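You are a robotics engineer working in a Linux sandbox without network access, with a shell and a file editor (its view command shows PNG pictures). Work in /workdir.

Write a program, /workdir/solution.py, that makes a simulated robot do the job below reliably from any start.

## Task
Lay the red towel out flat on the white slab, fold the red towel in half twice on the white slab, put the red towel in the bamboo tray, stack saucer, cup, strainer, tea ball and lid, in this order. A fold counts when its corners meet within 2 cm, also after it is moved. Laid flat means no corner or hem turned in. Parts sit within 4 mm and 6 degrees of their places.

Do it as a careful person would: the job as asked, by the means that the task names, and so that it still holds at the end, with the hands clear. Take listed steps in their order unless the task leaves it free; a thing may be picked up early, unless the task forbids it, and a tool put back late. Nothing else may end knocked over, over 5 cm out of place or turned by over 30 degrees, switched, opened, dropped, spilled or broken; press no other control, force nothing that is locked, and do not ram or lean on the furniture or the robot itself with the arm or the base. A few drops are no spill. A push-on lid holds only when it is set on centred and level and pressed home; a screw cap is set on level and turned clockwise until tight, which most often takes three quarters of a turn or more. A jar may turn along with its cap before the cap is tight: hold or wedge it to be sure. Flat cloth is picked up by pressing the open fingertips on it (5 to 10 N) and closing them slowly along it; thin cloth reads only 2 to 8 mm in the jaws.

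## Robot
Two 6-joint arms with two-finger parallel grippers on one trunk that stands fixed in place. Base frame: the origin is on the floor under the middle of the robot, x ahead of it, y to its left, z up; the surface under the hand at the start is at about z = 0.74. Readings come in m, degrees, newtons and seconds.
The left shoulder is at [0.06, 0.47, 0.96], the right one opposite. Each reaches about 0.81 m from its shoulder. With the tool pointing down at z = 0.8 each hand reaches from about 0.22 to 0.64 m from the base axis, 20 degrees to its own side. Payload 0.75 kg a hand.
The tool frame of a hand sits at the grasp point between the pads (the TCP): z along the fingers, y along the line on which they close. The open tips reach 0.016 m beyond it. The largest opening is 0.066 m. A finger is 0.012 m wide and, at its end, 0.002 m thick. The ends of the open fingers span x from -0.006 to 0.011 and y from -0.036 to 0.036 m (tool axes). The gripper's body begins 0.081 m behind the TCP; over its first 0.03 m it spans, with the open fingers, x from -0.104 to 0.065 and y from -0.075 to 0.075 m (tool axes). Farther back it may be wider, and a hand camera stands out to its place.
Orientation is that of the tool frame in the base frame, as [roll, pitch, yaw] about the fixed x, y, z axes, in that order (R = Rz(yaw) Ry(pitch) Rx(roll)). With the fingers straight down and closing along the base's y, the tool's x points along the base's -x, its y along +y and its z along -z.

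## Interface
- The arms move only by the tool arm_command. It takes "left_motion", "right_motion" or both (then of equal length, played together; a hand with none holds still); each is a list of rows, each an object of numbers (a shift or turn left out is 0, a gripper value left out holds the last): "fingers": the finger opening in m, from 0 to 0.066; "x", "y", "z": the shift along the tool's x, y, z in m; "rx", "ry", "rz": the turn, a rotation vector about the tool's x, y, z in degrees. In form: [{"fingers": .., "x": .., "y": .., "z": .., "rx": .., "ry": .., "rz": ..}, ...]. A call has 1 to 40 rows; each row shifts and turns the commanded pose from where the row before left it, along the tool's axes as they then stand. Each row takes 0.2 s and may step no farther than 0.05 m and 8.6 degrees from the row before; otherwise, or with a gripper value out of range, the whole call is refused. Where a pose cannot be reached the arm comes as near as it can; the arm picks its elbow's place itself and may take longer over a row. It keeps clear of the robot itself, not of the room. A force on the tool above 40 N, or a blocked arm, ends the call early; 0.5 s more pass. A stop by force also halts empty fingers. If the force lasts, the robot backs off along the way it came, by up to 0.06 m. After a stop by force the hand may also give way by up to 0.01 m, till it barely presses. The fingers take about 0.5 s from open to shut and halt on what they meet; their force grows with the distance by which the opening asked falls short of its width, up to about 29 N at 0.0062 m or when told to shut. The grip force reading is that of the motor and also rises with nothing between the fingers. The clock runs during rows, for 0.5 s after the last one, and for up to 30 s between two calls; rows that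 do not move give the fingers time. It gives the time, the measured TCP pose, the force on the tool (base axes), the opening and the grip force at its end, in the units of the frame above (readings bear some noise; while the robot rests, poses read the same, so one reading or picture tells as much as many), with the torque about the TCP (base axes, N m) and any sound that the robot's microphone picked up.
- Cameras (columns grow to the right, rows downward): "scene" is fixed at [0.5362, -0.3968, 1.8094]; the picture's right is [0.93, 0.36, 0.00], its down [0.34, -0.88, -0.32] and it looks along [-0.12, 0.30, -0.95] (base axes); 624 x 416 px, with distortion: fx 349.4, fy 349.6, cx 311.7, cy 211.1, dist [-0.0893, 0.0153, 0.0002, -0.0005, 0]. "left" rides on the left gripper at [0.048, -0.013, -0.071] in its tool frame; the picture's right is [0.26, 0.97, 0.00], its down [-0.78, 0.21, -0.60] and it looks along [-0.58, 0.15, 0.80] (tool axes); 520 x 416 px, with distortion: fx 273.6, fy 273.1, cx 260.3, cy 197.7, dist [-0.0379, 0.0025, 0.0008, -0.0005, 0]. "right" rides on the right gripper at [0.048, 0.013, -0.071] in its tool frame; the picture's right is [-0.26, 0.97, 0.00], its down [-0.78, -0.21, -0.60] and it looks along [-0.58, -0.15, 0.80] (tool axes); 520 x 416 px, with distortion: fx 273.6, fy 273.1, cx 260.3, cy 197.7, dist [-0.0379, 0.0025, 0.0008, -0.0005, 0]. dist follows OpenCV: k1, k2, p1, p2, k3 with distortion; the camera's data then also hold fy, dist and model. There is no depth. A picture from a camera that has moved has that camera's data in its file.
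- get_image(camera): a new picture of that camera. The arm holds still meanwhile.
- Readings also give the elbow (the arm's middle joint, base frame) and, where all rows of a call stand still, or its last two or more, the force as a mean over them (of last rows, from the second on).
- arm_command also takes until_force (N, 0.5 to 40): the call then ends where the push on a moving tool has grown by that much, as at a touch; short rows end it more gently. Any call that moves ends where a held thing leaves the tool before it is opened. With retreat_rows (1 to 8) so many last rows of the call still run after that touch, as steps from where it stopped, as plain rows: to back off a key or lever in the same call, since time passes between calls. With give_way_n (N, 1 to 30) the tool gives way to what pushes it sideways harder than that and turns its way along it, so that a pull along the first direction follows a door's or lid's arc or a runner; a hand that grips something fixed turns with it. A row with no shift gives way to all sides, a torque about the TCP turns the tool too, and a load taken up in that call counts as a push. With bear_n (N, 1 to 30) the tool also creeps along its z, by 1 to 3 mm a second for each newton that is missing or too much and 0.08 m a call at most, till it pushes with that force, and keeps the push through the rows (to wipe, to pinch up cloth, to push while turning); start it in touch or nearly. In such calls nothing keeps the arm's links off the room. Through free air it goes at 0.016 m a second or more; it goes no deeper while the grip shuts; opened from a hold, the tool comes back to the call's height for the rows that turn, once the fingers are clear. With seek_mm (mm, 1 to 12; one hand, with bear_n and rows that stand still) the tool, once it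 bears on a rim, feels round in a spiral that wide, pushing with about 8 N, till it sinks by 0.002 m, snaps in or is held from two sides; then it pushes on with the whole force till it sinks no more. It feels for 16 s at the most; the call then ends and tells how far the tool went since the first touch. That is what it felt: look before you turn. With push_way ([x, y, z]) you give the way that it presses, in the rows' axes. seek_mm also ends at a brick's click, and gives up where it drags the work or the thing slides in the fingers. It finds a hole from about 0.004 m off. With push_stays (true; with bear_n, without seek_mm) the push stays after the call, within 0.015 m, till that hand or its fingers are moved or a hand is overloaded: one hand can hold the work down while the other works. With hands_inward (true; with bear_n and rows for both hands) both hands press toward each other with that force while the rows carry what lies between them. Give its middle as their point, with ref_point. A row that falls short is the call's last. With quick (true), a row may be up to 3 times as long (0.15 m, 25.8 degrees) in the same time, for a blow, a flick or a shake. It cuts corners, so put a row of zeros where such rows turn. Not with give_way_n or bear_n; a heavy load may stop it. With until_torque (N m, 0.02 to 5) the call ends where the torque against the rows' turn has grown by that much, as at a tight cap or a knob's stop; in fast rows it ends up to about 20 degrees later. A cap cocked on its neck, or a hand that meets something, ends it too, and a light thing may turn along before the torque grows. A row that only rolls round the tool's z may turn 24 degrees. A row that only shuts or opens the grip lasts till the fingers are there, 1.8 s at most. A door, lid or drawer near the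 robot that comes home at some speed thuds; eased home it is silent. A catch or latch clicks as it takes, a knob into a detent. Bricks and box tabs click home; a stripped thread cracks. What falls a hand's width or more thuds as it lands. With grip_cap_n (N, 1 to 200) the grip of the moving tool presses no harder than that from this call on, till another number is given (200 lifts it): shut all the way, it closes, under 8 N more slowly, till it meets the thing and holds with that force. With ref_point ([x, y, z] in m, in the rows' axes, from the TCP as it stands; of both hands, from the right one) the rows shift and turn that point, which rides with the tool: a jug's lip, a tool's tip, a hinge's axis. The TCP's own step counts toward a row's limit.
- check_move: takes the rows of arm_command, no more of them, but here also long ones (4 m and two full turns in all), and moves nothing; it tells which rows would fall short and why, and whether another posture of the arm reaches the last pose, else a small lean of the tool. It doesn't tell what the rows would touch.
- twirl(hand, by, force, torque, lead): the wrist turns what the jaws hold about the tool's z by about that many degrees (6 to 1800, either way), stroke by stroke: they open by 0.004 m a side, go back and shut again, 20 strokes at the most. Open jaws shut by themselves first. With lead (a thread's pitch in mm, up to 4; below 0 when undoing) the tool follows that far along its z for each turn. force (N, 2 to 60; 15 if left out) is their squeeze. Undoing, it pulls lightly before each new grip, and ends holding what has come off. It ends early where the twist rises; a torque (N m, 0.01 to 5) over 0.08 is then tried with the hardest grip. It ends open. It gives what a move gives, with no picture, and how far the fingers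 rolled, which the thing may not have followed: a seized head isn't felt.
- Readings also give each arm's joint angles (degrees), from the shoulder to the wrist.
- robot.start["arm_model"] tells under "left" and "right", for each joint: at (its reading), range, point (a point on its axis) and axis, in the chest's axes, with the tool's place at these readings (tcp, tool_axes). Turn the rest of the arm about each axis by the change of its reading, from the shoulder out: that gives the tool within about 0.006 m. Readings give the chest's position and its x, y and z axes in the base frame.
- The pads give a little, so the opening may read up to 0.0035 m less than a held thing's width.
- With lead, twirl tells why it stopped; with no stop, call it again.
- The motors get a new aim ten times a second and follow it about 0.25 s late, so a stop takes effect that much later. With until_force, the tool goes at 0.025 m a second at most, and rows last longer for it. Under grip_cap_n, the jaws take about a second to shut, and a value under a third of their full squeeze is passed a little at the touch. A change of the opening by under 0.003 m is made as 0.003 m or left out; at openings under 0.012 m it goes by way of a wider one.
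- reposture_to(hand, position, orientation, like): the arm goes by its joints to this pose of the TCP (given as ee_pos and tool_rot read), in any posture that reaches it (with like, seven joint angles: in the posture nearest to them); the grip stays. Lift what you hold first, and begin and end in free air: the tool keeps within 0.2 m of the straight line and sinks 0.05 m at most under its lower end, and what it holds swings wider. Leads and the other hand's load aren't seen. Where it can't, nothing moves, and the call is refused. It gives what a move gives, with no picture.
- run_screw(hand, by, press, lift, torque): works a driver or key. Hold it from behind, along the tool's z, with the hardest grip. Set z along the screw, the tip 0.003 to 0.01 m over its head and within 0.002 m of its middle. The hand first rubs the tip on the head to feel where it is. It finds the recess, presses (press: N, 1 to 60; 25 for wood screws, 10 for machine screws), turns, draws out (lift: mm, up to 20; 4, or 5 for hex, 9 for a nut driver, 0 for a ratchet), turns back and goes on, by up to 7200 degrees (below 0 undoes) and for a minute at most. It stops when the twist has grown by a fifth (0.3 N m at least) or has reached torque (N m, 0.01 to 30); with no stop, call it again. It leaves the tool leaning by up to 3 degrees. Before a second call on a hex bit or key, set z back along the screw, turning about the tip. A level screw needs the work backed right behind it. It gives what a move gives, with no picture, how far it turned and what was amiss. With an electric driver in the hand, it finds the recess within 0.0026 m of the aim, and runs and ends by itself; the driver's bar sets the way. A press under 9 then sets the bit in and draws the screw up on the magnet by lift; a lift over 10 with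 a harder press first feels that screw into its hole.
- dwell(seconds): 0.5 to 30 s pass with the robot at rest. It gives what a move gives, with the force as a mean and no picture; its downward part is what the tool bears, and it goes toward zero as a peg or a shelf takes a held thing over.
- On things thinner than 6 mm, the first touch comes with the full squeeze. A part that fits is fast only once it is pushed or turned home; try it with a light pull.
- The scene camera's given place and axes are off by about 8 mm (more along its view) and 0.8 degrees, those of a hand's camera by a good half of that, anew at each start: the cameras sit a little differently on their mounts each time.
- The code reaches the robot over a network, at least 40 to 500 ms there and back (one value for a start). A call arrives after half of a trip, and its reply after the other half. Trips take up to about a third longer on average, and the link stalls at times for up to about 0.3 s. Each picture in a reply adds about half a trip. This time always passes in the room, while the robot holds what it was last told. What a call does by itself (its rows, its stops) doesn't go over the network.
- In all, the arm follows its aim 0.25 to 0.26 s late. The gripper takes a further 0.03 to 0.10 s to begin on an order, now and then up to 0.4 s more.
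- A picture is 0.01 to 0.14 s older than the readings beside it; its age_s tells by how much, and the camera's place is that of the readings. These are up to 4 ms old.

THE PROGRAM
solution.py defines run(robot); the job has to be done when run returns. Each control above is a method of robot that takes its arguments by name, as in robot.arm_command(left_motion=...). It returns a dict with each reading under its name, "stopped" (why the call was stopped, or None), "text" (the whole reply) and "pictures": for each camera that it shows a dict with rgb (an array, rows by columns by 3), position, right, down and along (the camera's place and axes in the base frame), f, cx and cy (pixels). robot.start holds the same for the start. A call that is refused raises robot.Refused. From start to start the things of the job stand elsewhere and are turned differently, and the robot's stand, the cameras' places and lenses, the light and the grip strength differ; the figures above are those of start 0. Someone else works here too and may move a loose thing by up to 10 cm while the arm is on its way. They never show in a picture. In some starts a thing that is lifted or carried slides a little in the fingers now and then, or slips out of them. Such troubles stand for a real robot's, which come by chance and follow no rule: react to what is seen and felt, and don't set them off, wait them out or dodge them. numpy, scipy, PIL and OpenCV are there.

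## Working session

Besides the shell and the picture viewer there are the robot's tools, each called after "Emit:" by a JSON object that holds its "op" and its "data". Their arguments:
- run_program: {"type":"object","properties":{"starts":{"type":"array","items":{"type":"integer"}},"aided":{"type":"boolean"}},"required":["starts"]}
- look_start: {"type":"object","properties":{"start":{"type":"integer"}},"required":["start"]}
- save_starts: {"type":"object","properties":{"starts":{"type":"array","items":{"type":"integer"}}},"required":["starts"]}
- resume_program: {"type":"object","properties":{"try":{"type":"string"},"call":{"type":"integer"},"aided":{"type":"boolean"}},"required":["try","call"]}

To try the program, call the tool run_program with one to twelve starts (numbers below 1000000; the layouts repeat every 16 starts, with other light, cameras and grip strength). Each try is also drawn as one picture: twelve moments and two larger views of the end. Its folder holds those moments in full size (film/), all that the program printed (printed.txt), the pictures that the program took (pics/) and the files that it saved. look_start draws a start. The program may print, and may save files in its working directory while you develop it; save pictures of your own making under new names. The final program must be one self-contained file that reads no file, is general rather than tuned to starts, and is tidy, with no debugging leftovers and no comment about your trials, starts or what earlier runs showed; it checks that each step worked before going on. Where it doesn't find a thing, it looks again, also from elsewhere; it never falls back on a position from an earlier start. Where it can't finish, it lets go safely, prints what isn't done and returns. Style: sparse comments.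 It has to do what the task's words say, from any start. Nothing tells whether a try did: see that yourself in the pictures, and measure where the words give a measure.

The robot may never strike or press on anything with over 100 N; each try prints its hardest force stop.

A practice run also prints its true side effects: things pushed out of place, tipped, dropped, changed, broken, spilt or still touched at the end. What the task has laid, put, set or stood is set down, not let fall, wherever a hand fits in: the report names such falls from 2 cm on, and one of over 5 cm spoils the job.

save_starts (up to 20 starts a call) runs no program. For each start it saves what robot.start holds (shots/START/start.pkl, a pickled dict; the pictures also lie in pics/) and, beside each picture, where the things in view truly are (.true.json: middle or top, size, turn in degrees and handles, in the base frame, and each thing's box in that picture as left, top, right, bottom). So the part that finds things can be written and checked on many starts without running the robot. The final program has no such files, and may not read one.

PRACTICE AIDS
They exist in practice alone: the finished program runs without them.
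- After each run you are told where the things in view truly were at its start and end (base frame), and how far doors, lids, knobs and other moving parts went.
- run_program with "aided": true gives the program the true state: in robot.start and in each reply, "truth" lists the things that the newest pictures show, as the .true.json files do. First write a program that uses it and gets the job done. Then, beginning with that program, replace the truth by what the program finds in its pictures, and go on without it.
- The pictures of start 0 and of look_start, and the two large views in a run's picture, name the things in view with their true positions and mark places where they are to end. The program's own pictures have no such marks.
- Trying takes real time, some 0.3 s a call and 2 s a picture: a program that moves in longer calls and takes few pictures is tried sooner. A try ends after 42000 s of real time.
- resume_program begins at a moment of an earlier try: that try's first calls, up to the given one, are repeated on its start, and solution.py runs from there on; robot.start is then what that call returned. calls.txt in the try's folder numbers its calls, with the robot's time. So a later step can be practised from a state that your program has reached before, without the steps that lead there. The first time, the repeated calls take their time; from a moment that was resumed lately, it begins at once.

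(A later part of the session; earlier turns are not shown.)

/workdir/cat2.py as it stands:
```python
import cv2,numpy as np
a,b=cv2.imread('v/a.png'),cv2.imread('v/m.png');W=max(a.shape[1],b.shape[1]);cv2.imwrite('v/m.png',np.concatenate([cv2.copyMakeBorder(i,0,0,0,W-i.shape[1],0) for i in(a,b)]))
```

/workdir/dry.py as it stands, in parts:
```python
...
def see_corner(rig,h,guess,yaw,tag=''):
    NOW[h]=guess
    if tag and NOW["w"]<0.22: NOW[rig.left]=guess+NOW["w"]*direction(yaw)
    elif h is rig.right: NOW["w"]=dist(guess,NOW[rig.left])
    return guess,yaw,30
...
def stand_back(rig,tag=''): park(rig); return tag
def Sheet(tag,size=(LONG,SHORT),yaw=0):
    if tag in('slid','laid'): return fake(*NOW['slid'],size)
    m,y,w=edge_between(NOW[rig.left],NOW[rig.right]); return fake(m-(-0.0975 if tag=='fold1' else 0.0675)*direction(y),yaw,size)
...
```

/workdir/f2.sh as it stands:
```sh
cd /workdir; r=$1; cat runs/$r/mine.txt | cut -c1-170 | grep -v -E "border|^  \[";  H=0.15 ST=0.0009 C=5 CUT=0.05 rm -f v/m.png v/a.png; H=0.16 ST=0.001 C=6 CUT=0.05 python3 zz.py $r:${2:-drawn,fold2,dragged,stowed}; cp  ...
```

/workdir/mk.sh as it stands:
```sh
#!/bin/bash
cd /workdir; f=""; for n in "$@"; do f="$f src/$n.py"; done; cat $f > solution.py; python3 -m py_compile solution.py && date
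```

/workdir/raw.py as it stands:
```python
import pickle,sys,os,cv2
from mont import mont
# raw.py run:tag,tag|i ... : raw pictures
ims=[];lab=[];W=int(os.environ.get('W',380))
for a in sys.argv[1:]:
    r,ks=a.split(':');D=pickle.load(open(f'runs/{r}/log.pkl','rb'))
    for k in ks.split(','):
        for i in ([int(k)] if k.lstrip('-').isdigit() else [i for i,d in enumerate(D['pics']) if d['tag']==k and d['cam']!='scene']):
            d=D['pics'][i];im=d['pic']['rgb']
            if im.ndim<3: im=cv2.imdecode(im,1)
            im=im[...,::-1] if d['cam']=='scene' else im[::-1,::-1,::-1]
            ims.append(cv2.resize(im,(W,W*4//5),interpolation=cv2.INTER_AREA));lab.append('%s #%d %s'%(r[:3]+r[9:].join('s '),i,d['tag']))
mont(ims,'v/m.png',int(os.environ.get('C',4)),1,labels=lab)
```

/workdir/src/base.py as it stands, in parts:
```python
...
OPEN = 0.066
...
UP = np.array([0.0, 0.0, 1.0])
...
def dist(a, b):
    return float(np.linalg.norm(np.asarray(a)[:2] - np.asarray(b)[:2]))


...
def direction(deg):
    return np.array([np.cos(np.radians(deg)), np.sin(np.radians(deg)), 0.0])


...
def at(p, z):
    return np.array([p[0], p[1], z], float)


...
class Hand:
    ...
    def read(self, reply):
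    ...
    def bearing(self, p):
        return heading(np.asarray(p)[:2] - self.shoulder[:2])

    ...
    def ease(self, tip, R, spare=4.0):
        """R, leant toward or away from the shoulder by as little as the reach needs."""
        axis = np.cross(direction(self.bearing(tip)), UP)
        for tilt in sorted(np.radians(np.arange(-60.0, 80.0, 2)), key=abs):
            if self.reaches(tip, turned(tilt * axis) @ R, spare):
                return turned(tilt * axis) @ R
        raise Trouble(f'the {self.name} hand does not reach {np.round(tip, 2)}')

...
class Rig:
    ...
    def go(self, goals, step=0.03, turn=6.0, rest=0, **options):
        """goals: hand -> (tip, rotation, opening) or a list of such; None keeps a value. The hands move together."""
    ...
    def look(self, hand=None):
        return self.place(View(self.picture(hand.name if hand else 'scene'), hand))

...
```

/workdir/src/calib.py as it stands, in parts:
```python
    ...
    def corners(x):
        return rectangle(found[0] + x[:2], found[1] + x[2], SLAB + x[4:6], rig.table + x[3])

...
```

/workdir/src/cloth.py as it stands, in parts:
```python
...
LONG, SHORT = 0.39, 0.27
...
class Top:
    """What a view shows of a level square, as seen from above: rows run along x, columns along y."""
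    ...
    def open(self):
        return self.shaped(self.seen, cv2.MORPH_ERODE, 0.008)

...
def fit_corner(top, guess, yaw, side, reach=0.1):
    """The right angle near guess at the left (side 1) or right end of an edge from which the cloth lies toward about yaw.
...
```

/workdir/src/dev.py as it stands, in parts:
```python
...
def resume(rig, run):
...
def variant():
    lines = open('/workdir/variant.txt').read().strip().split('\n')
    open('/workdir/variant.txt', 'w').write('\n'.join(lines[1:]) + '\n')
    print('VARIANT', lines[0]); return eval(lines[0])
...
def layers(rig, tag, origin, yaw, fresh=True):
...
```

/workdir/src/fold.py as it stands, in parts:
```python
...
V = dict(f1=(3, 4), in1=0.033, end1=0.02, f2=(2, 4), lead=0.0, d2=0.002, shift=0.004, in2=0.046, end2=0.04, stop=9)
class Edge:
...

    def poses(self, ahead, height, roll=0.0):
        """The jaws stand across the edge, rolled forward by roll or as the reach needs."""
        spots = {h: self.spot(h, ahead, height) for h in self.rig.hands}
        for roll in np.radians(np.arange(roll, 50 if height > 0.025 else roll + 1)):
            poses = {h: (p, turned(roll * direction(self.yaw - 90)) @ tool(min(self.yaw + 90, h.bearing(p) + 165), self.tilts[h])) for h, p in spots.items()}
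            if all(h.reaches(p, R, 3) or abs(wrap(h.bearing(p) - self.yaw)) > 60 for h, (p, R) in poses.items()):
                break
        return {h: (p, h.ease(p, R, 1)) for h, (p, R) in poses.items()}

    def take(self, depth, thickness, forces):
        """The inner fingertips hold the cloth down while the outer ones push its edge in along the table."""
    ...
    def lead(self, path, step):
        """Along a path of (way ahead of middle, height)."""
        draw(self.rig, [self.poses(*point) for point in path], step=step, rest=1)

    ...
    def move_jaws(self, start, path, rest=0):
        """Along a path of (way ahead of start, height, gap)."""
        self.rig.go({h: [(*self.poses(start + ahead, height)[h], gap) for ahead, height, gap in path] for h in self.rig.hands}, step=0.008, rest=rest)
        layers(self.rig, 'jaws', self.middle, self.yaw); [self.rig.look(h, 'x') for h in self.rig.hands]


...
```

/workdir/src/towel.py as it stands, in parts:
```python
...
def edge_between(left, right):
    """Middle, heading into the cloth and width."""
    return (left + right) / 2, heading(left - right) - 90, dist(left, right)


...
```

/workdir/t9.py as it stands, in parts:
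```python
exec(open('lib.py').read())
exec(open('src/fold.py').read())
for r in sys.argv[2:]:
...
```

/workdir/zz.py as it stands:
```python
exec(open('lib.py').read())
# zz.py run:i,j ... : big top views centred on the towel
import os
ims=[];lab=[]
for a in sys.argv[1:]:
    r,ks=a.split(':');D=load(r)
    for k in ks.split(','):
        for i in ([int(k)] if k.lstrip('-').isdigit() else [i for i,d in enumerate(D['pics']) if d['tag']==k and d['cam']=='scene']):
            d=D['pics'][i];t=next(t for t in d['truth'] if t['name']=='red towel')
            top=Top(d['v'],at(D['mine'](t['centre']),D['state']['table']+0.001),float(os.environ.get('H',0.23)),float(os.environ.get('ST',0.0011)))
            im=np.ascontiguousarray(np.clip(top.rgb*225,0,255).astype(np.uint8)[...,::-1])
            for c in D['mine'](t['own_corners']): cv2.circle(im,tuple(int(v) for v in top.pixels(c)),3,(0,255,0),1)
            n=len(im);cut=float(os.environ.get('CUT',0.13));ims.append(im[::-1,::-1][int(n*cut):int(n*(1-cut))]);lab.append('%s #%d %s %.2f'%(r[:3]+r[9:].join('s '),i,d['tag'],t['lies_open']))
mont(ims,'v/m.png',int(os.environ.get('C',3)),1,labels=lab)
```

View /workdir/v/m.png

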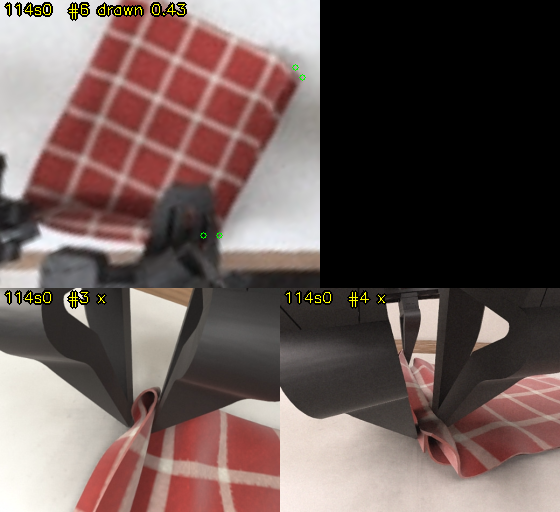

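```bash
cd /workdir; python3 - <<'E'
s=open('src/fold.py').read()
s=s.replace("tool(min(self.yaw + 90, h.bearing(p) + 165), self.tilts[h])","self.tool(h, p, self.tilts[h])")
s=s.replace("""    def poses(self, ahead""","""    def tool(self, h, p, tilt):
        return tool(min(self.yaw + 90, h.bearing(p) + 165), tilt)

    def poses(self, ahead""")
open('src/fold.py','w').write(s)
E
cat > src/e53.py <<'E'

class Far(Edge):
    def __init__(self, rig, ends, inset=0.022):
        self.rig, self.insets, self.tilts = rig, (inset, inset), {h: 0 for h in rig.hands}
        self.yaw = yaw = edge_between(*ends)[1] + 180
        above = [at(end + 0.015 * direction(yaw), rig.table + 0.085) for end in ends]
        rig.go({h: (p, h.ease(p, self.tool(h, p, 0)), OPEN) for h, p in zip(rig.hands, above)}, rest=1)
        ends = [fit_corner(Top(rig.look(h, 'corner'), at(end, rig.table + 0.002), 0.13, 0.0008), end, yaw, -h.side)[0] for h, end in zip(rig.hands, ends)]
        middle, yaw, self.width = edge_between(*ends); self.yaw = yaw + 180
        self.apart, self.middle = self.width - 2 * inset, at(middle, rig.table)
    def spot(self, h, ahead, height):
        return self.middle + ahead * direction(self.yaw) - h.side * self.apart / 2 * direction(self.yaw + 90) + height * UP
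    def tool(self, h, p, tilt):
        return tool(self.yaw + 90 * h.side, tilt)

def job(rig):
    resume(rig, '087'); V.update(variant())
    sheet = Sheet(stand_back(rig, 'laid'))
    edge = Far(rig, sheet.corners[[0, 3]]); keep_ = edge.middle, edge.apart
    edge.take(V['in1'], 0.001, (3, 3)); edge.middle, edge.apart = keep_
    edge.lead([(0.036, 0.025), (0.06, 0.07), (0.115, 0.1)], 0.014)
    ends = list(sheet.corners[[1, 2]])
    for leg in [(-0.1, 0.095), (-0.06, 0.065)], [(-0.04, 0.035)], [(-V['end1'], 0.016)]:
        middle, yaw, _ = edge_between(*ends); edge.middle, edge.yaw = at(middle, rig.table), yaw + 180
        edge.lead(leg, 0.014)
        seen = [see_corner(rig, h, end, yaw, 'over') for h, end in zip(rig.hands, ends)]
        ends = [point if legs > 15 and dist(point, end) < 0.025 else end for end, (point, _, legs) in zip(ends, seen)]
        layers(rig, 'over', edge.middle, edge.yaw, False)
    edge.move_jaws(-V['end1'], [(0, 0.014, None)])
    edge.move_jaws(-V['end1'], [(-0.005, 0.015, 0.014), (-0.018, 0.018, 0.04)], 6)
    edge.move_jaws(-V['end1'], [(0.02, 0.018, 0.04), (0.035, 0.018, 0.04)])
    edge.move_jaws(-V['end1'], [(0.035, 0.06, 0.04)])
    Sheet(stand_back(rig, 'fold1'), (LONG, SHORT / 2))
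    layers(rig, 'RESULT fold1', edge.middle, edge.yaw, False)
E
echo "dict(end1=0.025)" > variant.txt && ./mk.sh base cam calib cloth dev towel flat tray fold e53
```

```text
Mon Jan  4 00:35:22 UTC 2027
```

Emit:
{"op": "resume_program", "data": {"try": "113_start0", "call": 98, "aided": true}}

```text
start 0: the program ran to its end; ended at 216 s after 43 calls; force stops 0; side effects: towel tray was pushed out of place; picture: runs/115_start0/film.png
truly, at the start (base frame, m): red towel middle [0.526, 0.111, 0.76], its own corners [[0.582, 0.207, 0.742], [0.473, 0.121, 0.741], [0.503, -0.007, 0.741], [0.597, 0.148, 0.744]], 25% lying open; white slab top [0.448, -0.02, 0.74], turned -90.0 degrees; towel tray top [0.464, -0.36, 0.746], turned -104.0 degrees; green saucer middle [0.318, 0.258, 0.757], turned -25.0 degrees; green tea cup middle [0.421, 0.372, 0.783], turned -90.0 degrees; tea strainer middle [0.634, 0.316, 0.761], turned 72.0 degrees; pressed tea ball middle [0.535, 0.277, 0.762], turned -91.0 degrees; green cup lid middle [0.309, 0.372, 0.766], turned 86.0 degrees; tea board middle [0.423, 0.325, 0.747], turned -90.0 degrees
truly, at the end (base frame, m): red towel middle [0.324, -0.054, 0.743], its own corners [[0.305, 0.141, 0.75], [0.296, -0.238, 0.746], [0.252, -0.24, 0.745], [0.28, 0.142, 0.745]], 44% lying open; white slab top [0.448, -0.02, 0.74], turned -90.0 degrees; towel tray top [0.425, -0.448, 0.746], turned -90.0 degrees; green saucer middle [0.318, 0.258, 0.757], turned -25.0 degrees; green tea cup middle [0.421, 0.372, 0.783], turned -90.0 degrees; tea strainer middle [0.634, 0.316, 0.761], turned 72.0 degrees; pressed tea ball middle [0.535, 0.277, 0.762], turned -91.0 degrees; green cup lid middle [0.309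, 0.372, 0.766], turned 86.0 degrees; bamboo tray middle [0.425, -0.448, 0.751], turned -90.0 degrees; tea board middle [0.423, 0.325, 0.747], turned -90.0 degrees
RESULT fold1 t=216 pairs 379 383 cross 26 44 all 385 [[-21, -191, 10], [-42, 188, 6], [1, 193, 5], [4, -190, 5]]
```

```bash
cd /workdir && W=320 bash f2.sh 115_start0 fold1 x
```

```text
VARIANT dict(end1=0.025)
   sheet 0.999 yaw -2 [ 99. 104.  99. 110.] [8. 8. 7. 1.] [3. 6. 8. 5.]
   pleat left 0 0.0112 [-1.5 -0.4  0.1] [-8.5  6.6  6.7]
   pleat right 0 0.0133 [0.2 0.8 0.2] [-5.9 -2.   5. ]
taken t=192 pairs 376 383 cross 234 237 all 462 [[26, -190, 1], [28, 186, 4], [264, 205, 2], [259, -177, 21]] hands [27, -174, 1] [29, 174, 2] 0.0027 0.0021
    over left [286. 143.] yaw -2 legs 35
    over right [ 260. -237.] yaw -4 legs 42
over t=198 pairs 374 380 cross 71 98 all 398 [[-59, -191, 68], [-62, 183, 68], [10, 195, 2], [-6, -184, 21]]
    over left [288. 143.] yaw -0 legs 20
    over right [ 259. -239.] yaw -0 legs 32
over t=200 pairs 377 379 cross 34 53 all 387 [[-42, -190, 37], [-42, 187, 35], [-1, 193, 2], [-12, -186, 22]]
    over left [288. 145.] yaw -2 legs 18
    over right [ 256. -240.] yaw -2 legs 25
over t=202 pairs 375 384 cross 22 31 all 385 [[-26, -190, 16], [-24, 185, 17], [1, 193, 1], [-3, -190, 16]]
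jaws t=203 pairs 375 384 cross 26 30 all 385 [[-25, -190, 15], [-26, 185, 14], [0, 194, 2], [2, -190, 11]] hands [-23, -174, 14] [-25, 173, 13] 0.0027 0.0021
jaws t=206 pairs 361 382 cross 52 56 all 382 [[-51, -180, 5], [-53, 181, 5], [1, 193, 5], [-1, -189, 14]] hands [-45, -175, 18] [-44, 174, 16] 0.0398 0.0396
jaws t=209 pairs 379 383 cross 26 44 all 385 [[-21, -191, 10], [-42, 188, 6], [1, 193, 5], [4, -190, 5]] hands [10, -172, 19] [8, 173, 22] 0.0398 0.0396
jaws t=212 pairs 379 383 cross 26 44 all 385 [[-21, -191, 10], [-42, 188, 6], [1, 193, 5], [4, -190, 5]] hands [9, -176, 58] [11, 175, 60] 0.0398 0.0396
   sheet 0.908 yaw -4 [107.  91. 101. 100.] [16.  6. 20. -5.] [ 3. 10.  7. 10.]
RESULT fold1 t=216 pairs 379 383 cross 26 44 all 385 [[-21, -191, 10], [-42, 188, 6], [1, 193, 5], [4, -190, 5]]
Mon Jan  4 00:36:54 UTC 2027
```

View /workdir/v/m.png

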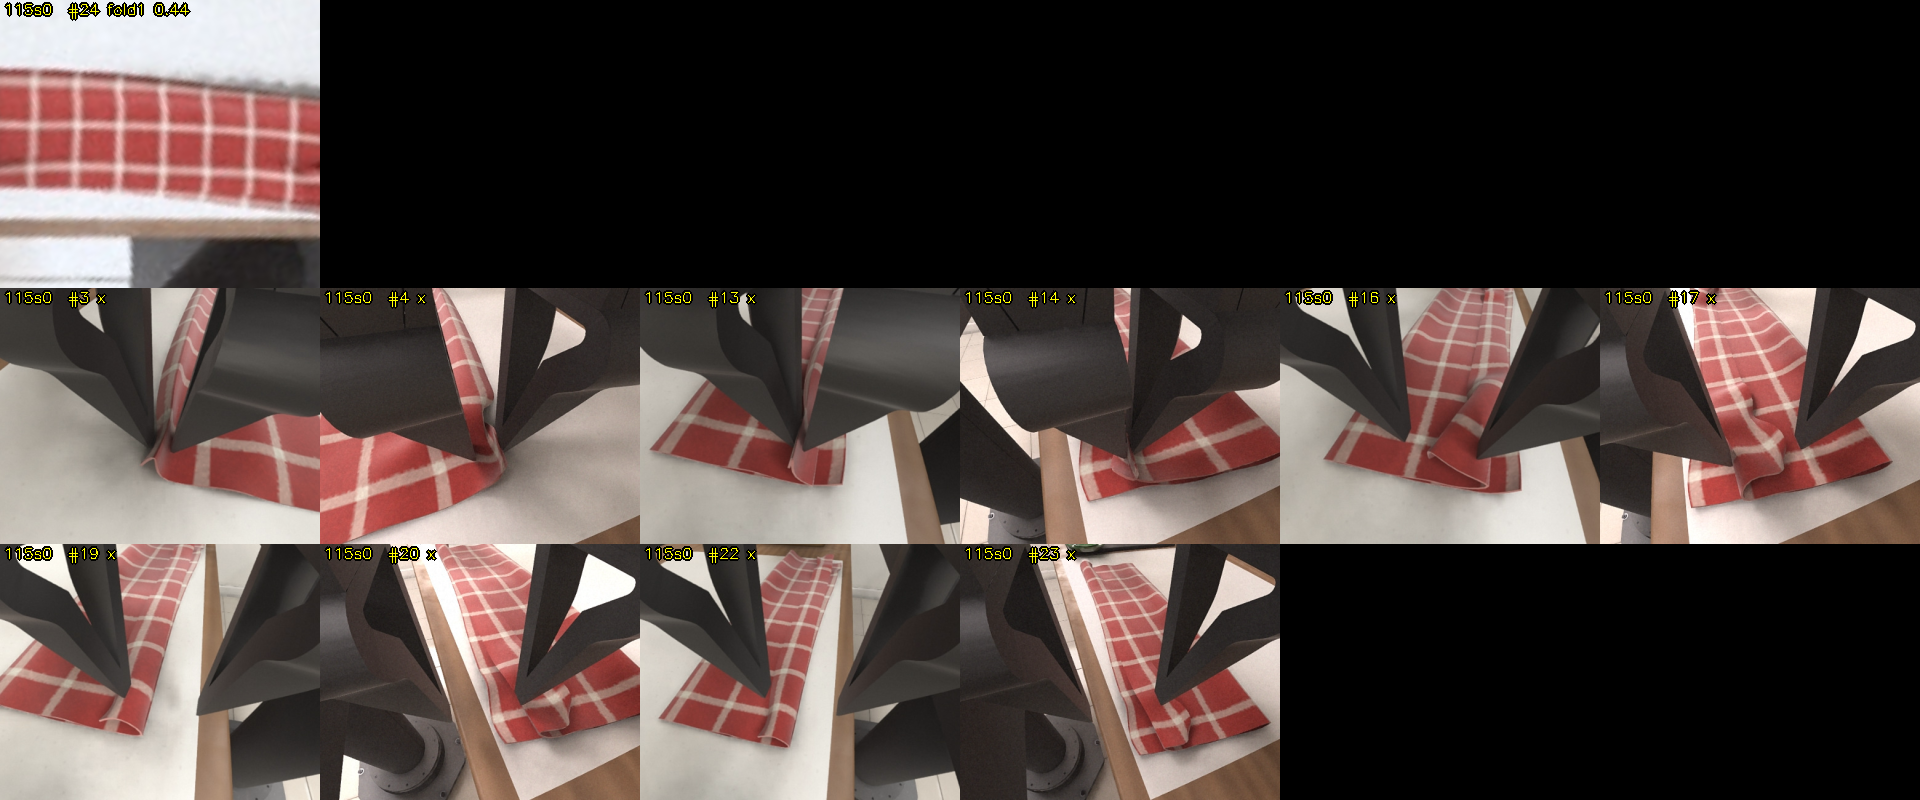

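```bash
cd /workdir; wc -l src/base.py src/cam.py src/calib.py src/cloth.py src/dev.py src/towel.py src/flat.py src/tray.py src/fold.py src/parts.py src/tea.py; cat src/fold.py
```

```text
   291 src/base.py
   118 src/cam.py
   120 src/calib.py
   167 src/cloth.py
   137 src/dev.py
   149 src/towel.py
   247 src/flat.py
    68 src/tray.py
   230 src/fold.py
   181 src/parts.py
   304 src/tea.py
  2012 total


# ---------------------------------------------------------------- folding

V = dict(f1=(3, 4), in1=0.033, end1=0.02, f2=(2, 4), lead=0.0, d2=0.002, shift=0.004, in2=0.046, end2=0.04, stop=9)


class Edge:
    """An edge of the towel, pleated by both hands near its ends.

    middle lies between the hands, and yaw is the heading from there into the cloth. Both cameras look to the left along it."""

    def __init__(self, rig, ends, insets):
        self.rig, self.insets = rig, insets
        yaw = edge_between(*ends)[1]
        above = [at(end + 0.015 * direction(yaw) + out * direction(yaw + 90), rig.table + 0.085) for end, out in zip(ends, (0, -0.02))]
        rig.go({h: (p, h.ease(p, tool(yaw + 90, 4 - 4 * h.side)), OPEN) for h, p in zip(rig.hands, above)}, rest=1)
        middle, self.yaw, self.width = edge_between(*(see_corner(rig, h, end, yaw)[0] for h, end in zip(rig.hands, ends)))
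        self.apart = self.width - sum(self.insets)
        self.middle = at(middle, self.rig.table) + (self.insets[1] - self.insets[0]) / 2 * direction(self.yaw + 90)
        self.tilts = {}
        narrow = self.apart < 0.19
        for h, wish in zip(self.rig.hands, (-16 if narrow else 0, 6)):
            tilts = [h.tilt_for(self.spot(h, ahead, 0), self.yaw + 90, wish) for ahead in (0.01, 0.035)]
            self.tilts[h] = min(max(wish, *(90 if t is None else t for t in tilts)), 0 if narrow else 20)
        if narrow:
            self.tilts[self.rig.right] = self.tilts[self.rig.left] + 28

    def spot(self, h, ahead, height):
        return self.middle + ahead * direction(self.yaw) + h.side * self.apart / 2 * direction(self.yaw + 90) + height * UP

    def tool(self, h, p, tilt):
        return tool(min(self.yaw + 90, h.bearing(p) + 165), tilt)

    def poses(self, ahead, height, roll=0.0):
        """The jaws stand across the edge, rolled forward by roll or as the reach needs."""
        spots = {h: self.spot(h, ahead, height) for h in self.rig.hands}
        for roll in np.radians(np.arange(roll, 50 if height > 0.025 else roll + 1)):
            poses = {h: (p, turned(roll * direction(self.yaw - 90)) @ self.tool(h, p, self.tilts[h])) for h, p in spots.items()}
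            if all(h.reaches(p, R, 3) or abs(wrap(h.bearing(p) - self.yaw)) > 60 for h, (p, R) in poses.items()):
                break
        return {h: (p, h.ease(p, R, 1)) for h, (p, R) in poses.items()}

    def take(self, depth, thickness, forces):
        """The inner fingertips hold the cloth down while the outer ones push its edge in along the table."""
        def poses(gap, height=0.0):
            return self.poses(depth - gap / 2, height, np.degrees(thickness / gap))

        rig, gaps = self.rig, np.linspace(depth + 0.01, 0.013, 7)
        rig.go({h: [(*poses(gaps[0], height)[h], gaps[0]) for height in (0.05, 0.016)] for h in rig.hands})
        rig.settle(rig.hands, 0.002)
        rig.go(poses(gaps[0], 0.001), step=0.005, free=False)
        for _ in range(4):
            tracks = {h: [] for h in rig.hands}
            for gap in gaps:
                for (h, pose), force in zip(poses(gap).items(), forces):
                    h.aim = h.inverse(*pose, h.aim + h.offset) - h.offset
                    tracks[h].append((h.pushing(force * (V['lead'] * direction(self.yaw) - UP)), gap))
            if rig.send(tracks, free=False):
                break
            gaps = gaps[min(np.abs(gaps - h.gap).argmin() for h in tracks):]
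        for h in rig.hands: print('   pleat', h.name, self.tilts[h], h.gap, ((h.tip - poses(0.013)[h][0]) @ np.array([direction(self.yaw), direction(self.yaw + 90), UP]).T * 1000).round(1), h.force); rig.look(h, 'x')
        for _ in range(3):
            if rig.go({h: [(*pose, 0)] * 2 for h, pose in poses(0.01).items()}, free=False):
                break
        layers(rig, 'taken', self.middle, self.yaw)
        left, right = ((h.tip - self.middle) @ direction(self.yaw + 90 * h.side) - self.apart / 2 for h in rig.hands)
        self.insets, self.apart = (self.insets[0] - left, self.insets[1] - right), self.apart + left + right
        self.middle = self.middle + (left - right) / 2 * direction(self.yaw + 90)
        return all(holds(h) for h in rig.hands)

    def lead(self, path, step):
        """Along a path of (way ahead of middle, height)."""
        draw(self.rig, [self.poses(*point) for point in path], step=step, rest=1)

    def swing(self, middle, yaw, height, step):
        """Takes the hands to this middle and heading."""
        start, first, path = at((self.rig.left.goal[0] + self.rig.right.goal[0]) / 2, middle[2]), self.yaw, []
        for share in np.linspace(0, 1, 9)[1:]:
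            self.middle, self.yaw = start + share * (middle - start), first + min(1.3 * share, 1) * (yaw - first)
            path.append(self.poses(0, height))
        draw(self.rig, path, step=step, rest=2, free=False)

    def land(self, corner, yaw):
        """Drags the hanging end to about this left corner, and lays the cloth away from there. True if it lies square."""
        rig, tail = self.rig, corner + self.width / 2 * direction(yaw - 90)
        self.swing(tail - 0.055 * direction(yaw), yaw, 0.4, 0.02)
        self.middle = tail
        layers(rig, 'hang', tail, yaw)
        self.lead([(-0.05, 0.37), (0, 0.355), (0.07, 0.343), (0.115, 0.31), (0.15, 0.262), (0.175, 0.19)], 0.016)
        point, self.yaw, legs = fit_corner(Top(rig.look(None, 'land'), corner + 0.002 * UP, 0.22, 0.001), corner, yaw, 1, 0.18)
        layers(rig, 'land', tail, yaw, False)
        print('   landed', point - corner, self.yaw, legs)
        self.middle = point + self.width / 2 * direction(self.yaw - 90)
        return legs > 25 and abs(self.yaw - yaw) < 11

    def bring_back(self, shift):
        """Moves the edge back over the end that has landed, shifted to the right, each hand looking at its corner."""
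        rig = self.rig
        ends = [self.middle + h.side * self.width / 2 * direction(self.yaw + 90) for h in rig.hands]
        for leg in [(0.155, 0.14), (0.11, 0.095), (0.07, 0.06)], [(0.045, 0.035)], [(V['end1'], 0.016)]:
            middle, self.yaw, _ = edge_between(*ends)
            self.middle = middle + ((self.insets[1] - self.insets[0]) / 2 - shift) * direction(self.yaw + 90)
            self.lead(leg, 0.014)
            seen = [see_corner(rig, h, end, self.yaw, 'over') for h, end in zip(rig.hands, ends)]
            ends = [point if legs > 15 and dist(point, end) < 0.025 else end for end, (point, _, legs) in zip(ends, seen)]
            layers(rig, 'over %.0f' % self.yaw, self.middle, self.yaw, False)

    def bring_over(self, legs):
        """Moves the edge over to the opposite one, looking after each leg where that lies. True if it showed."""
        rig, seen = self.rig, False
        corner = self.middle + (self.apart / 2 + self.insets[1]) * direction(self.yaw - 90)
        for leg in legs:
            self.lead(leg, 0.012)
            point, _, clear = see_corner(rig, rig.right, corner, self.yaw + 90, 'over')
            if clear > 15:
                corner, out = point, see_edge(rig, rig.left, point + (self.width - 0.035) * direction(self.yaw + 90), self.yaw)
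                self.yaw -= np.degrees((out or 0) / (self.width - 0.035))
                self.middle = at(corner, rig.table) + (self.insets[1] + self.apart / 2) * direction(self.yaw + 90)
                seen |= out is not None
            layers(rig, 'over %.0f %s' % (self.yaw, seen), self.middle, self.yaw, False)
        return seen

    def move_jaws(self, start, path, rest=0):
        """Along a path of (way ahead of start, height, gap)."""
        self.rig.go({h: [(*self.poses(start + ahead, height)[h], gap) for ahead, height, gap in path] for h in self.rig.hands}, step=0.008, rest=rest)
        layers(self.rig, 'jaws', self.middle, self.yaw); [self.rig.look(h, 'x') for h in self.rig.hands]


def draw_aside(rig, sheet):
    """Draws the flat towel to where both hands reach its left edge."""
    shift = np.minimum([0.28, 0.11, 0] - at(sheet.corners[1], 0), 0)
    if np.linalg.norm(shift) < 0.01:
        return sheet
    centre = sheet.corners.mean(0)
    slide(rig, (centre, sheet.yaw), (centre + shift, sheet.yaw), {rig.right: 0.15 * unit(shift - [0, 0.03, 0])[:2]})
    return Sheet(stand_back(rig, 'slid'))


def first_fold(rig, sheet):
    """Hangs the towel up by a short edge, lays its other end down, and brings the held edge back onto that."""
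    edge = Edge(rig, draw_aside(rig, sheet).corners[:2], (0.022, 0.022))
    if abs(edge.width - SHORT) > 0.03 or not edge.take(V['in1'], 0.001, V['f1']):
        raise Slip
    edge.lead([(0.036, 0.025), (0.05, 0.09), (0.065, 0.2), (0.075, 0.4)], 0.02)
    corner = at([max(rig.slab[0] - 0.19, 0.29), min(0.07, rig.border - 0.1)], rig.table)
    for _ in range(3):
        if edge.land(corner, 14.0):
            break
        edge.lead([(0.12, 0.3), (0.05, 0.4)], 0.025)
    else:
        raise Slip
    edge.bring_back(V['shift'])
    edge.move_jaws(V['end1'], [(0, 0.01, None)])
    edge.move_jaws(V['end1'], [(-0.005, 0.01, 0.012), (-0.015, 0.01, 0.032)], 2)
    edge.move_jaws(V['end1'], [(-0.028, 0.018, 0.04), (-0.028, 0.06, 0.04)])
    sheet = Sheet(stand_back(rig, 'fold1'), (SHORT, LONG / 2), edge.yaw)
    layers(rig, 'RESULT fold1', edge.middle, edge.yaw, False)
    if abs(sheet.share - 1.03) > 0.1 or np.abs(sheet.lack).max() > 0.025 or V['stop'] == 1:
        raise Slip
    return sheet


def second_fold(rig, sheet):
    """Draws the towel near by its left side and turns that over onto the other."""
    edge = Edge(rig, sheet.corners[:2], (0.018, 0.026))
    if abs(edge.width - LONG / 2) > 0.025 or not edge.take(V['in2'], V['d2'], V['f2']):
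        raise Slip
    edge.lead([(V['in2'], 0.018)], 0.012)
    tail, yaw = at([nearest_x(rig) + 0.255, -0.01], rig.table), -8.0
    edge.swing(tail - 0.225 * direction(yaw), yaw, 0.022, 0.012)
    edge.middle = tail + 0.015 * direction(yaw - 90)
    layers(rig, 'drawn', tail, yaw)
    if not edge.bring_over([[(-0.2, 0.066), (-0.15, 0.09)], [(-0.1, 0.083)], [(-0.062, 0.055)], [(-0.047, 0.03)]]):
        raise Slip
    edge.move_jaws(-V['end2'], [(-0.003, 0.02, None), (0, 0.014, None)])
    edge.move_jaws(-V['end2'], [(-0.005, 0.015, 0.014), (-0.018, 0.018, 0.04)], 6)
    edge.move_jaws(-V['end2'], [(0.02, 0.018, 0.04), (0.045, 0.018, 0.04)])
    edge.move_jaws(-V['end2'], [(0.045, 0.06, 0.04)])
    sheet = Sheet(stand_back(rig, 'fold2'), (LONG / 2, SHORT / 2), edge.yaw + 180)
    pile(rig, 'RESULT fold2', edge.yaw, False)
    if abs(sheet.share - 1) > 0.2 or np.abs(sheet.lack).max() > 0.035 or V['stop'] == 2:
        raise Slip
    return sheet


def take_spine(rig, packet):
    """Grips the middle of the second fold: one fingertip stays on the packet and the other comes in low. Gives the place."""
    h, way = rig.right, direction(packet.yaw)
    middle = at(packet.corners[[0, 3]].mean(0), rig.table)
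    rig.go({h: (middle + 0.1 * UP, h.ease(middle + 0.1 * UP, tool(packet.yaw - 90)), OPEN)}, rest=1)
    out = see_edge(rig, h, middle, packet.yaw, 0.008)
    if out is None:
        raise Slip
    inner = middle + (out - 0.042) * way
    R = h.ease(inner + 0.026 * way, tool(packet.yaw - 90), 6)

    def pose(gap, height=0.0):
        return inner + gap / 2 * way + height * UP, turned(min(0.006 / gap, 0.35) * direction(packet.yaw + 90)) @ R, gap

    rig.go({h: [pose(0.052, 0.06), pose(0.052, 0.03)]})
    rig.settle([h], 0.002)
    rig.go({h: pose(0.052)}, step=0.006, free=False)
    rig.look(h, 'x')
    for _ in range(3):
        if rig.go({h: [pose(gap) for gap in np.linspace(max(h.gap, 0.014), 0.014, 7)[1:]] + [(pose(0.008, 0.002)[0], None, 0)] * 2}, free=False):
            break
    rig.look(h, 'x'); pile(rig, 'spine shut', packet.yaw + 180, False)
    if not holds(h):
        raise Slip
    return inner


def stow(rig, packet):
    """Draws the packet by its spine into the tray."""
    h, (centre, yaw) = rig.right, find_tray(rig)
    start, way, back = take_spine(rig, packet), direction(packet.yaw), direction(yaw + 90)
    end = centre - 0.05 * back
    guides = np.array([start + 0.015 * way, start + 0.11 * direction(packet.yaw + 25), end + 0.4 * back - [0.12, 0, 0], end + 0.22 * back])
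    draw(rig, [{h: (guides[0] + 0.03 * UP,)}], step=0.008, free=False)
    path = [(np.array([(1 - u) ** 3, 3 * u * (1 - u) ** 2, 3 * u * u * (1 - u), u ** 3]) @ guides + 0.03 * UP, np.interp(u, (0, 0.7), (packet.yaw - 90, yaw + 180)))
            for u in np.linspace(0, 1, 10)[1:]]
    draw(rig, [{h: (p, h.ease(p, tool(turn)))} for p, turn in path], step=0.015, free=False)
    pile(rig, 'dragged', yaw + 90)
    path = [end + behind * back + height * UP for behind, height in ((0.17, 0.055), (0.11, 0.055), (0.06, 0.04), (0.02, 0.028), (0, 0.014))]
    draw(rig, [{h: (p, tool(min(yaw + 180, h.bearing(p) + 169)))} for p in path], step=0.01, free=False)
    let_go(rig, [h])
    hover(rig, {h: centre + [0.09, 0.06, 0]})
    Sheet(stand_back(rig, 'stowed'), (LONG / 2, SHORT / 2), yaw - 90)
    pile(rig, 'RESULT stowed', yaw + 90, False)
```

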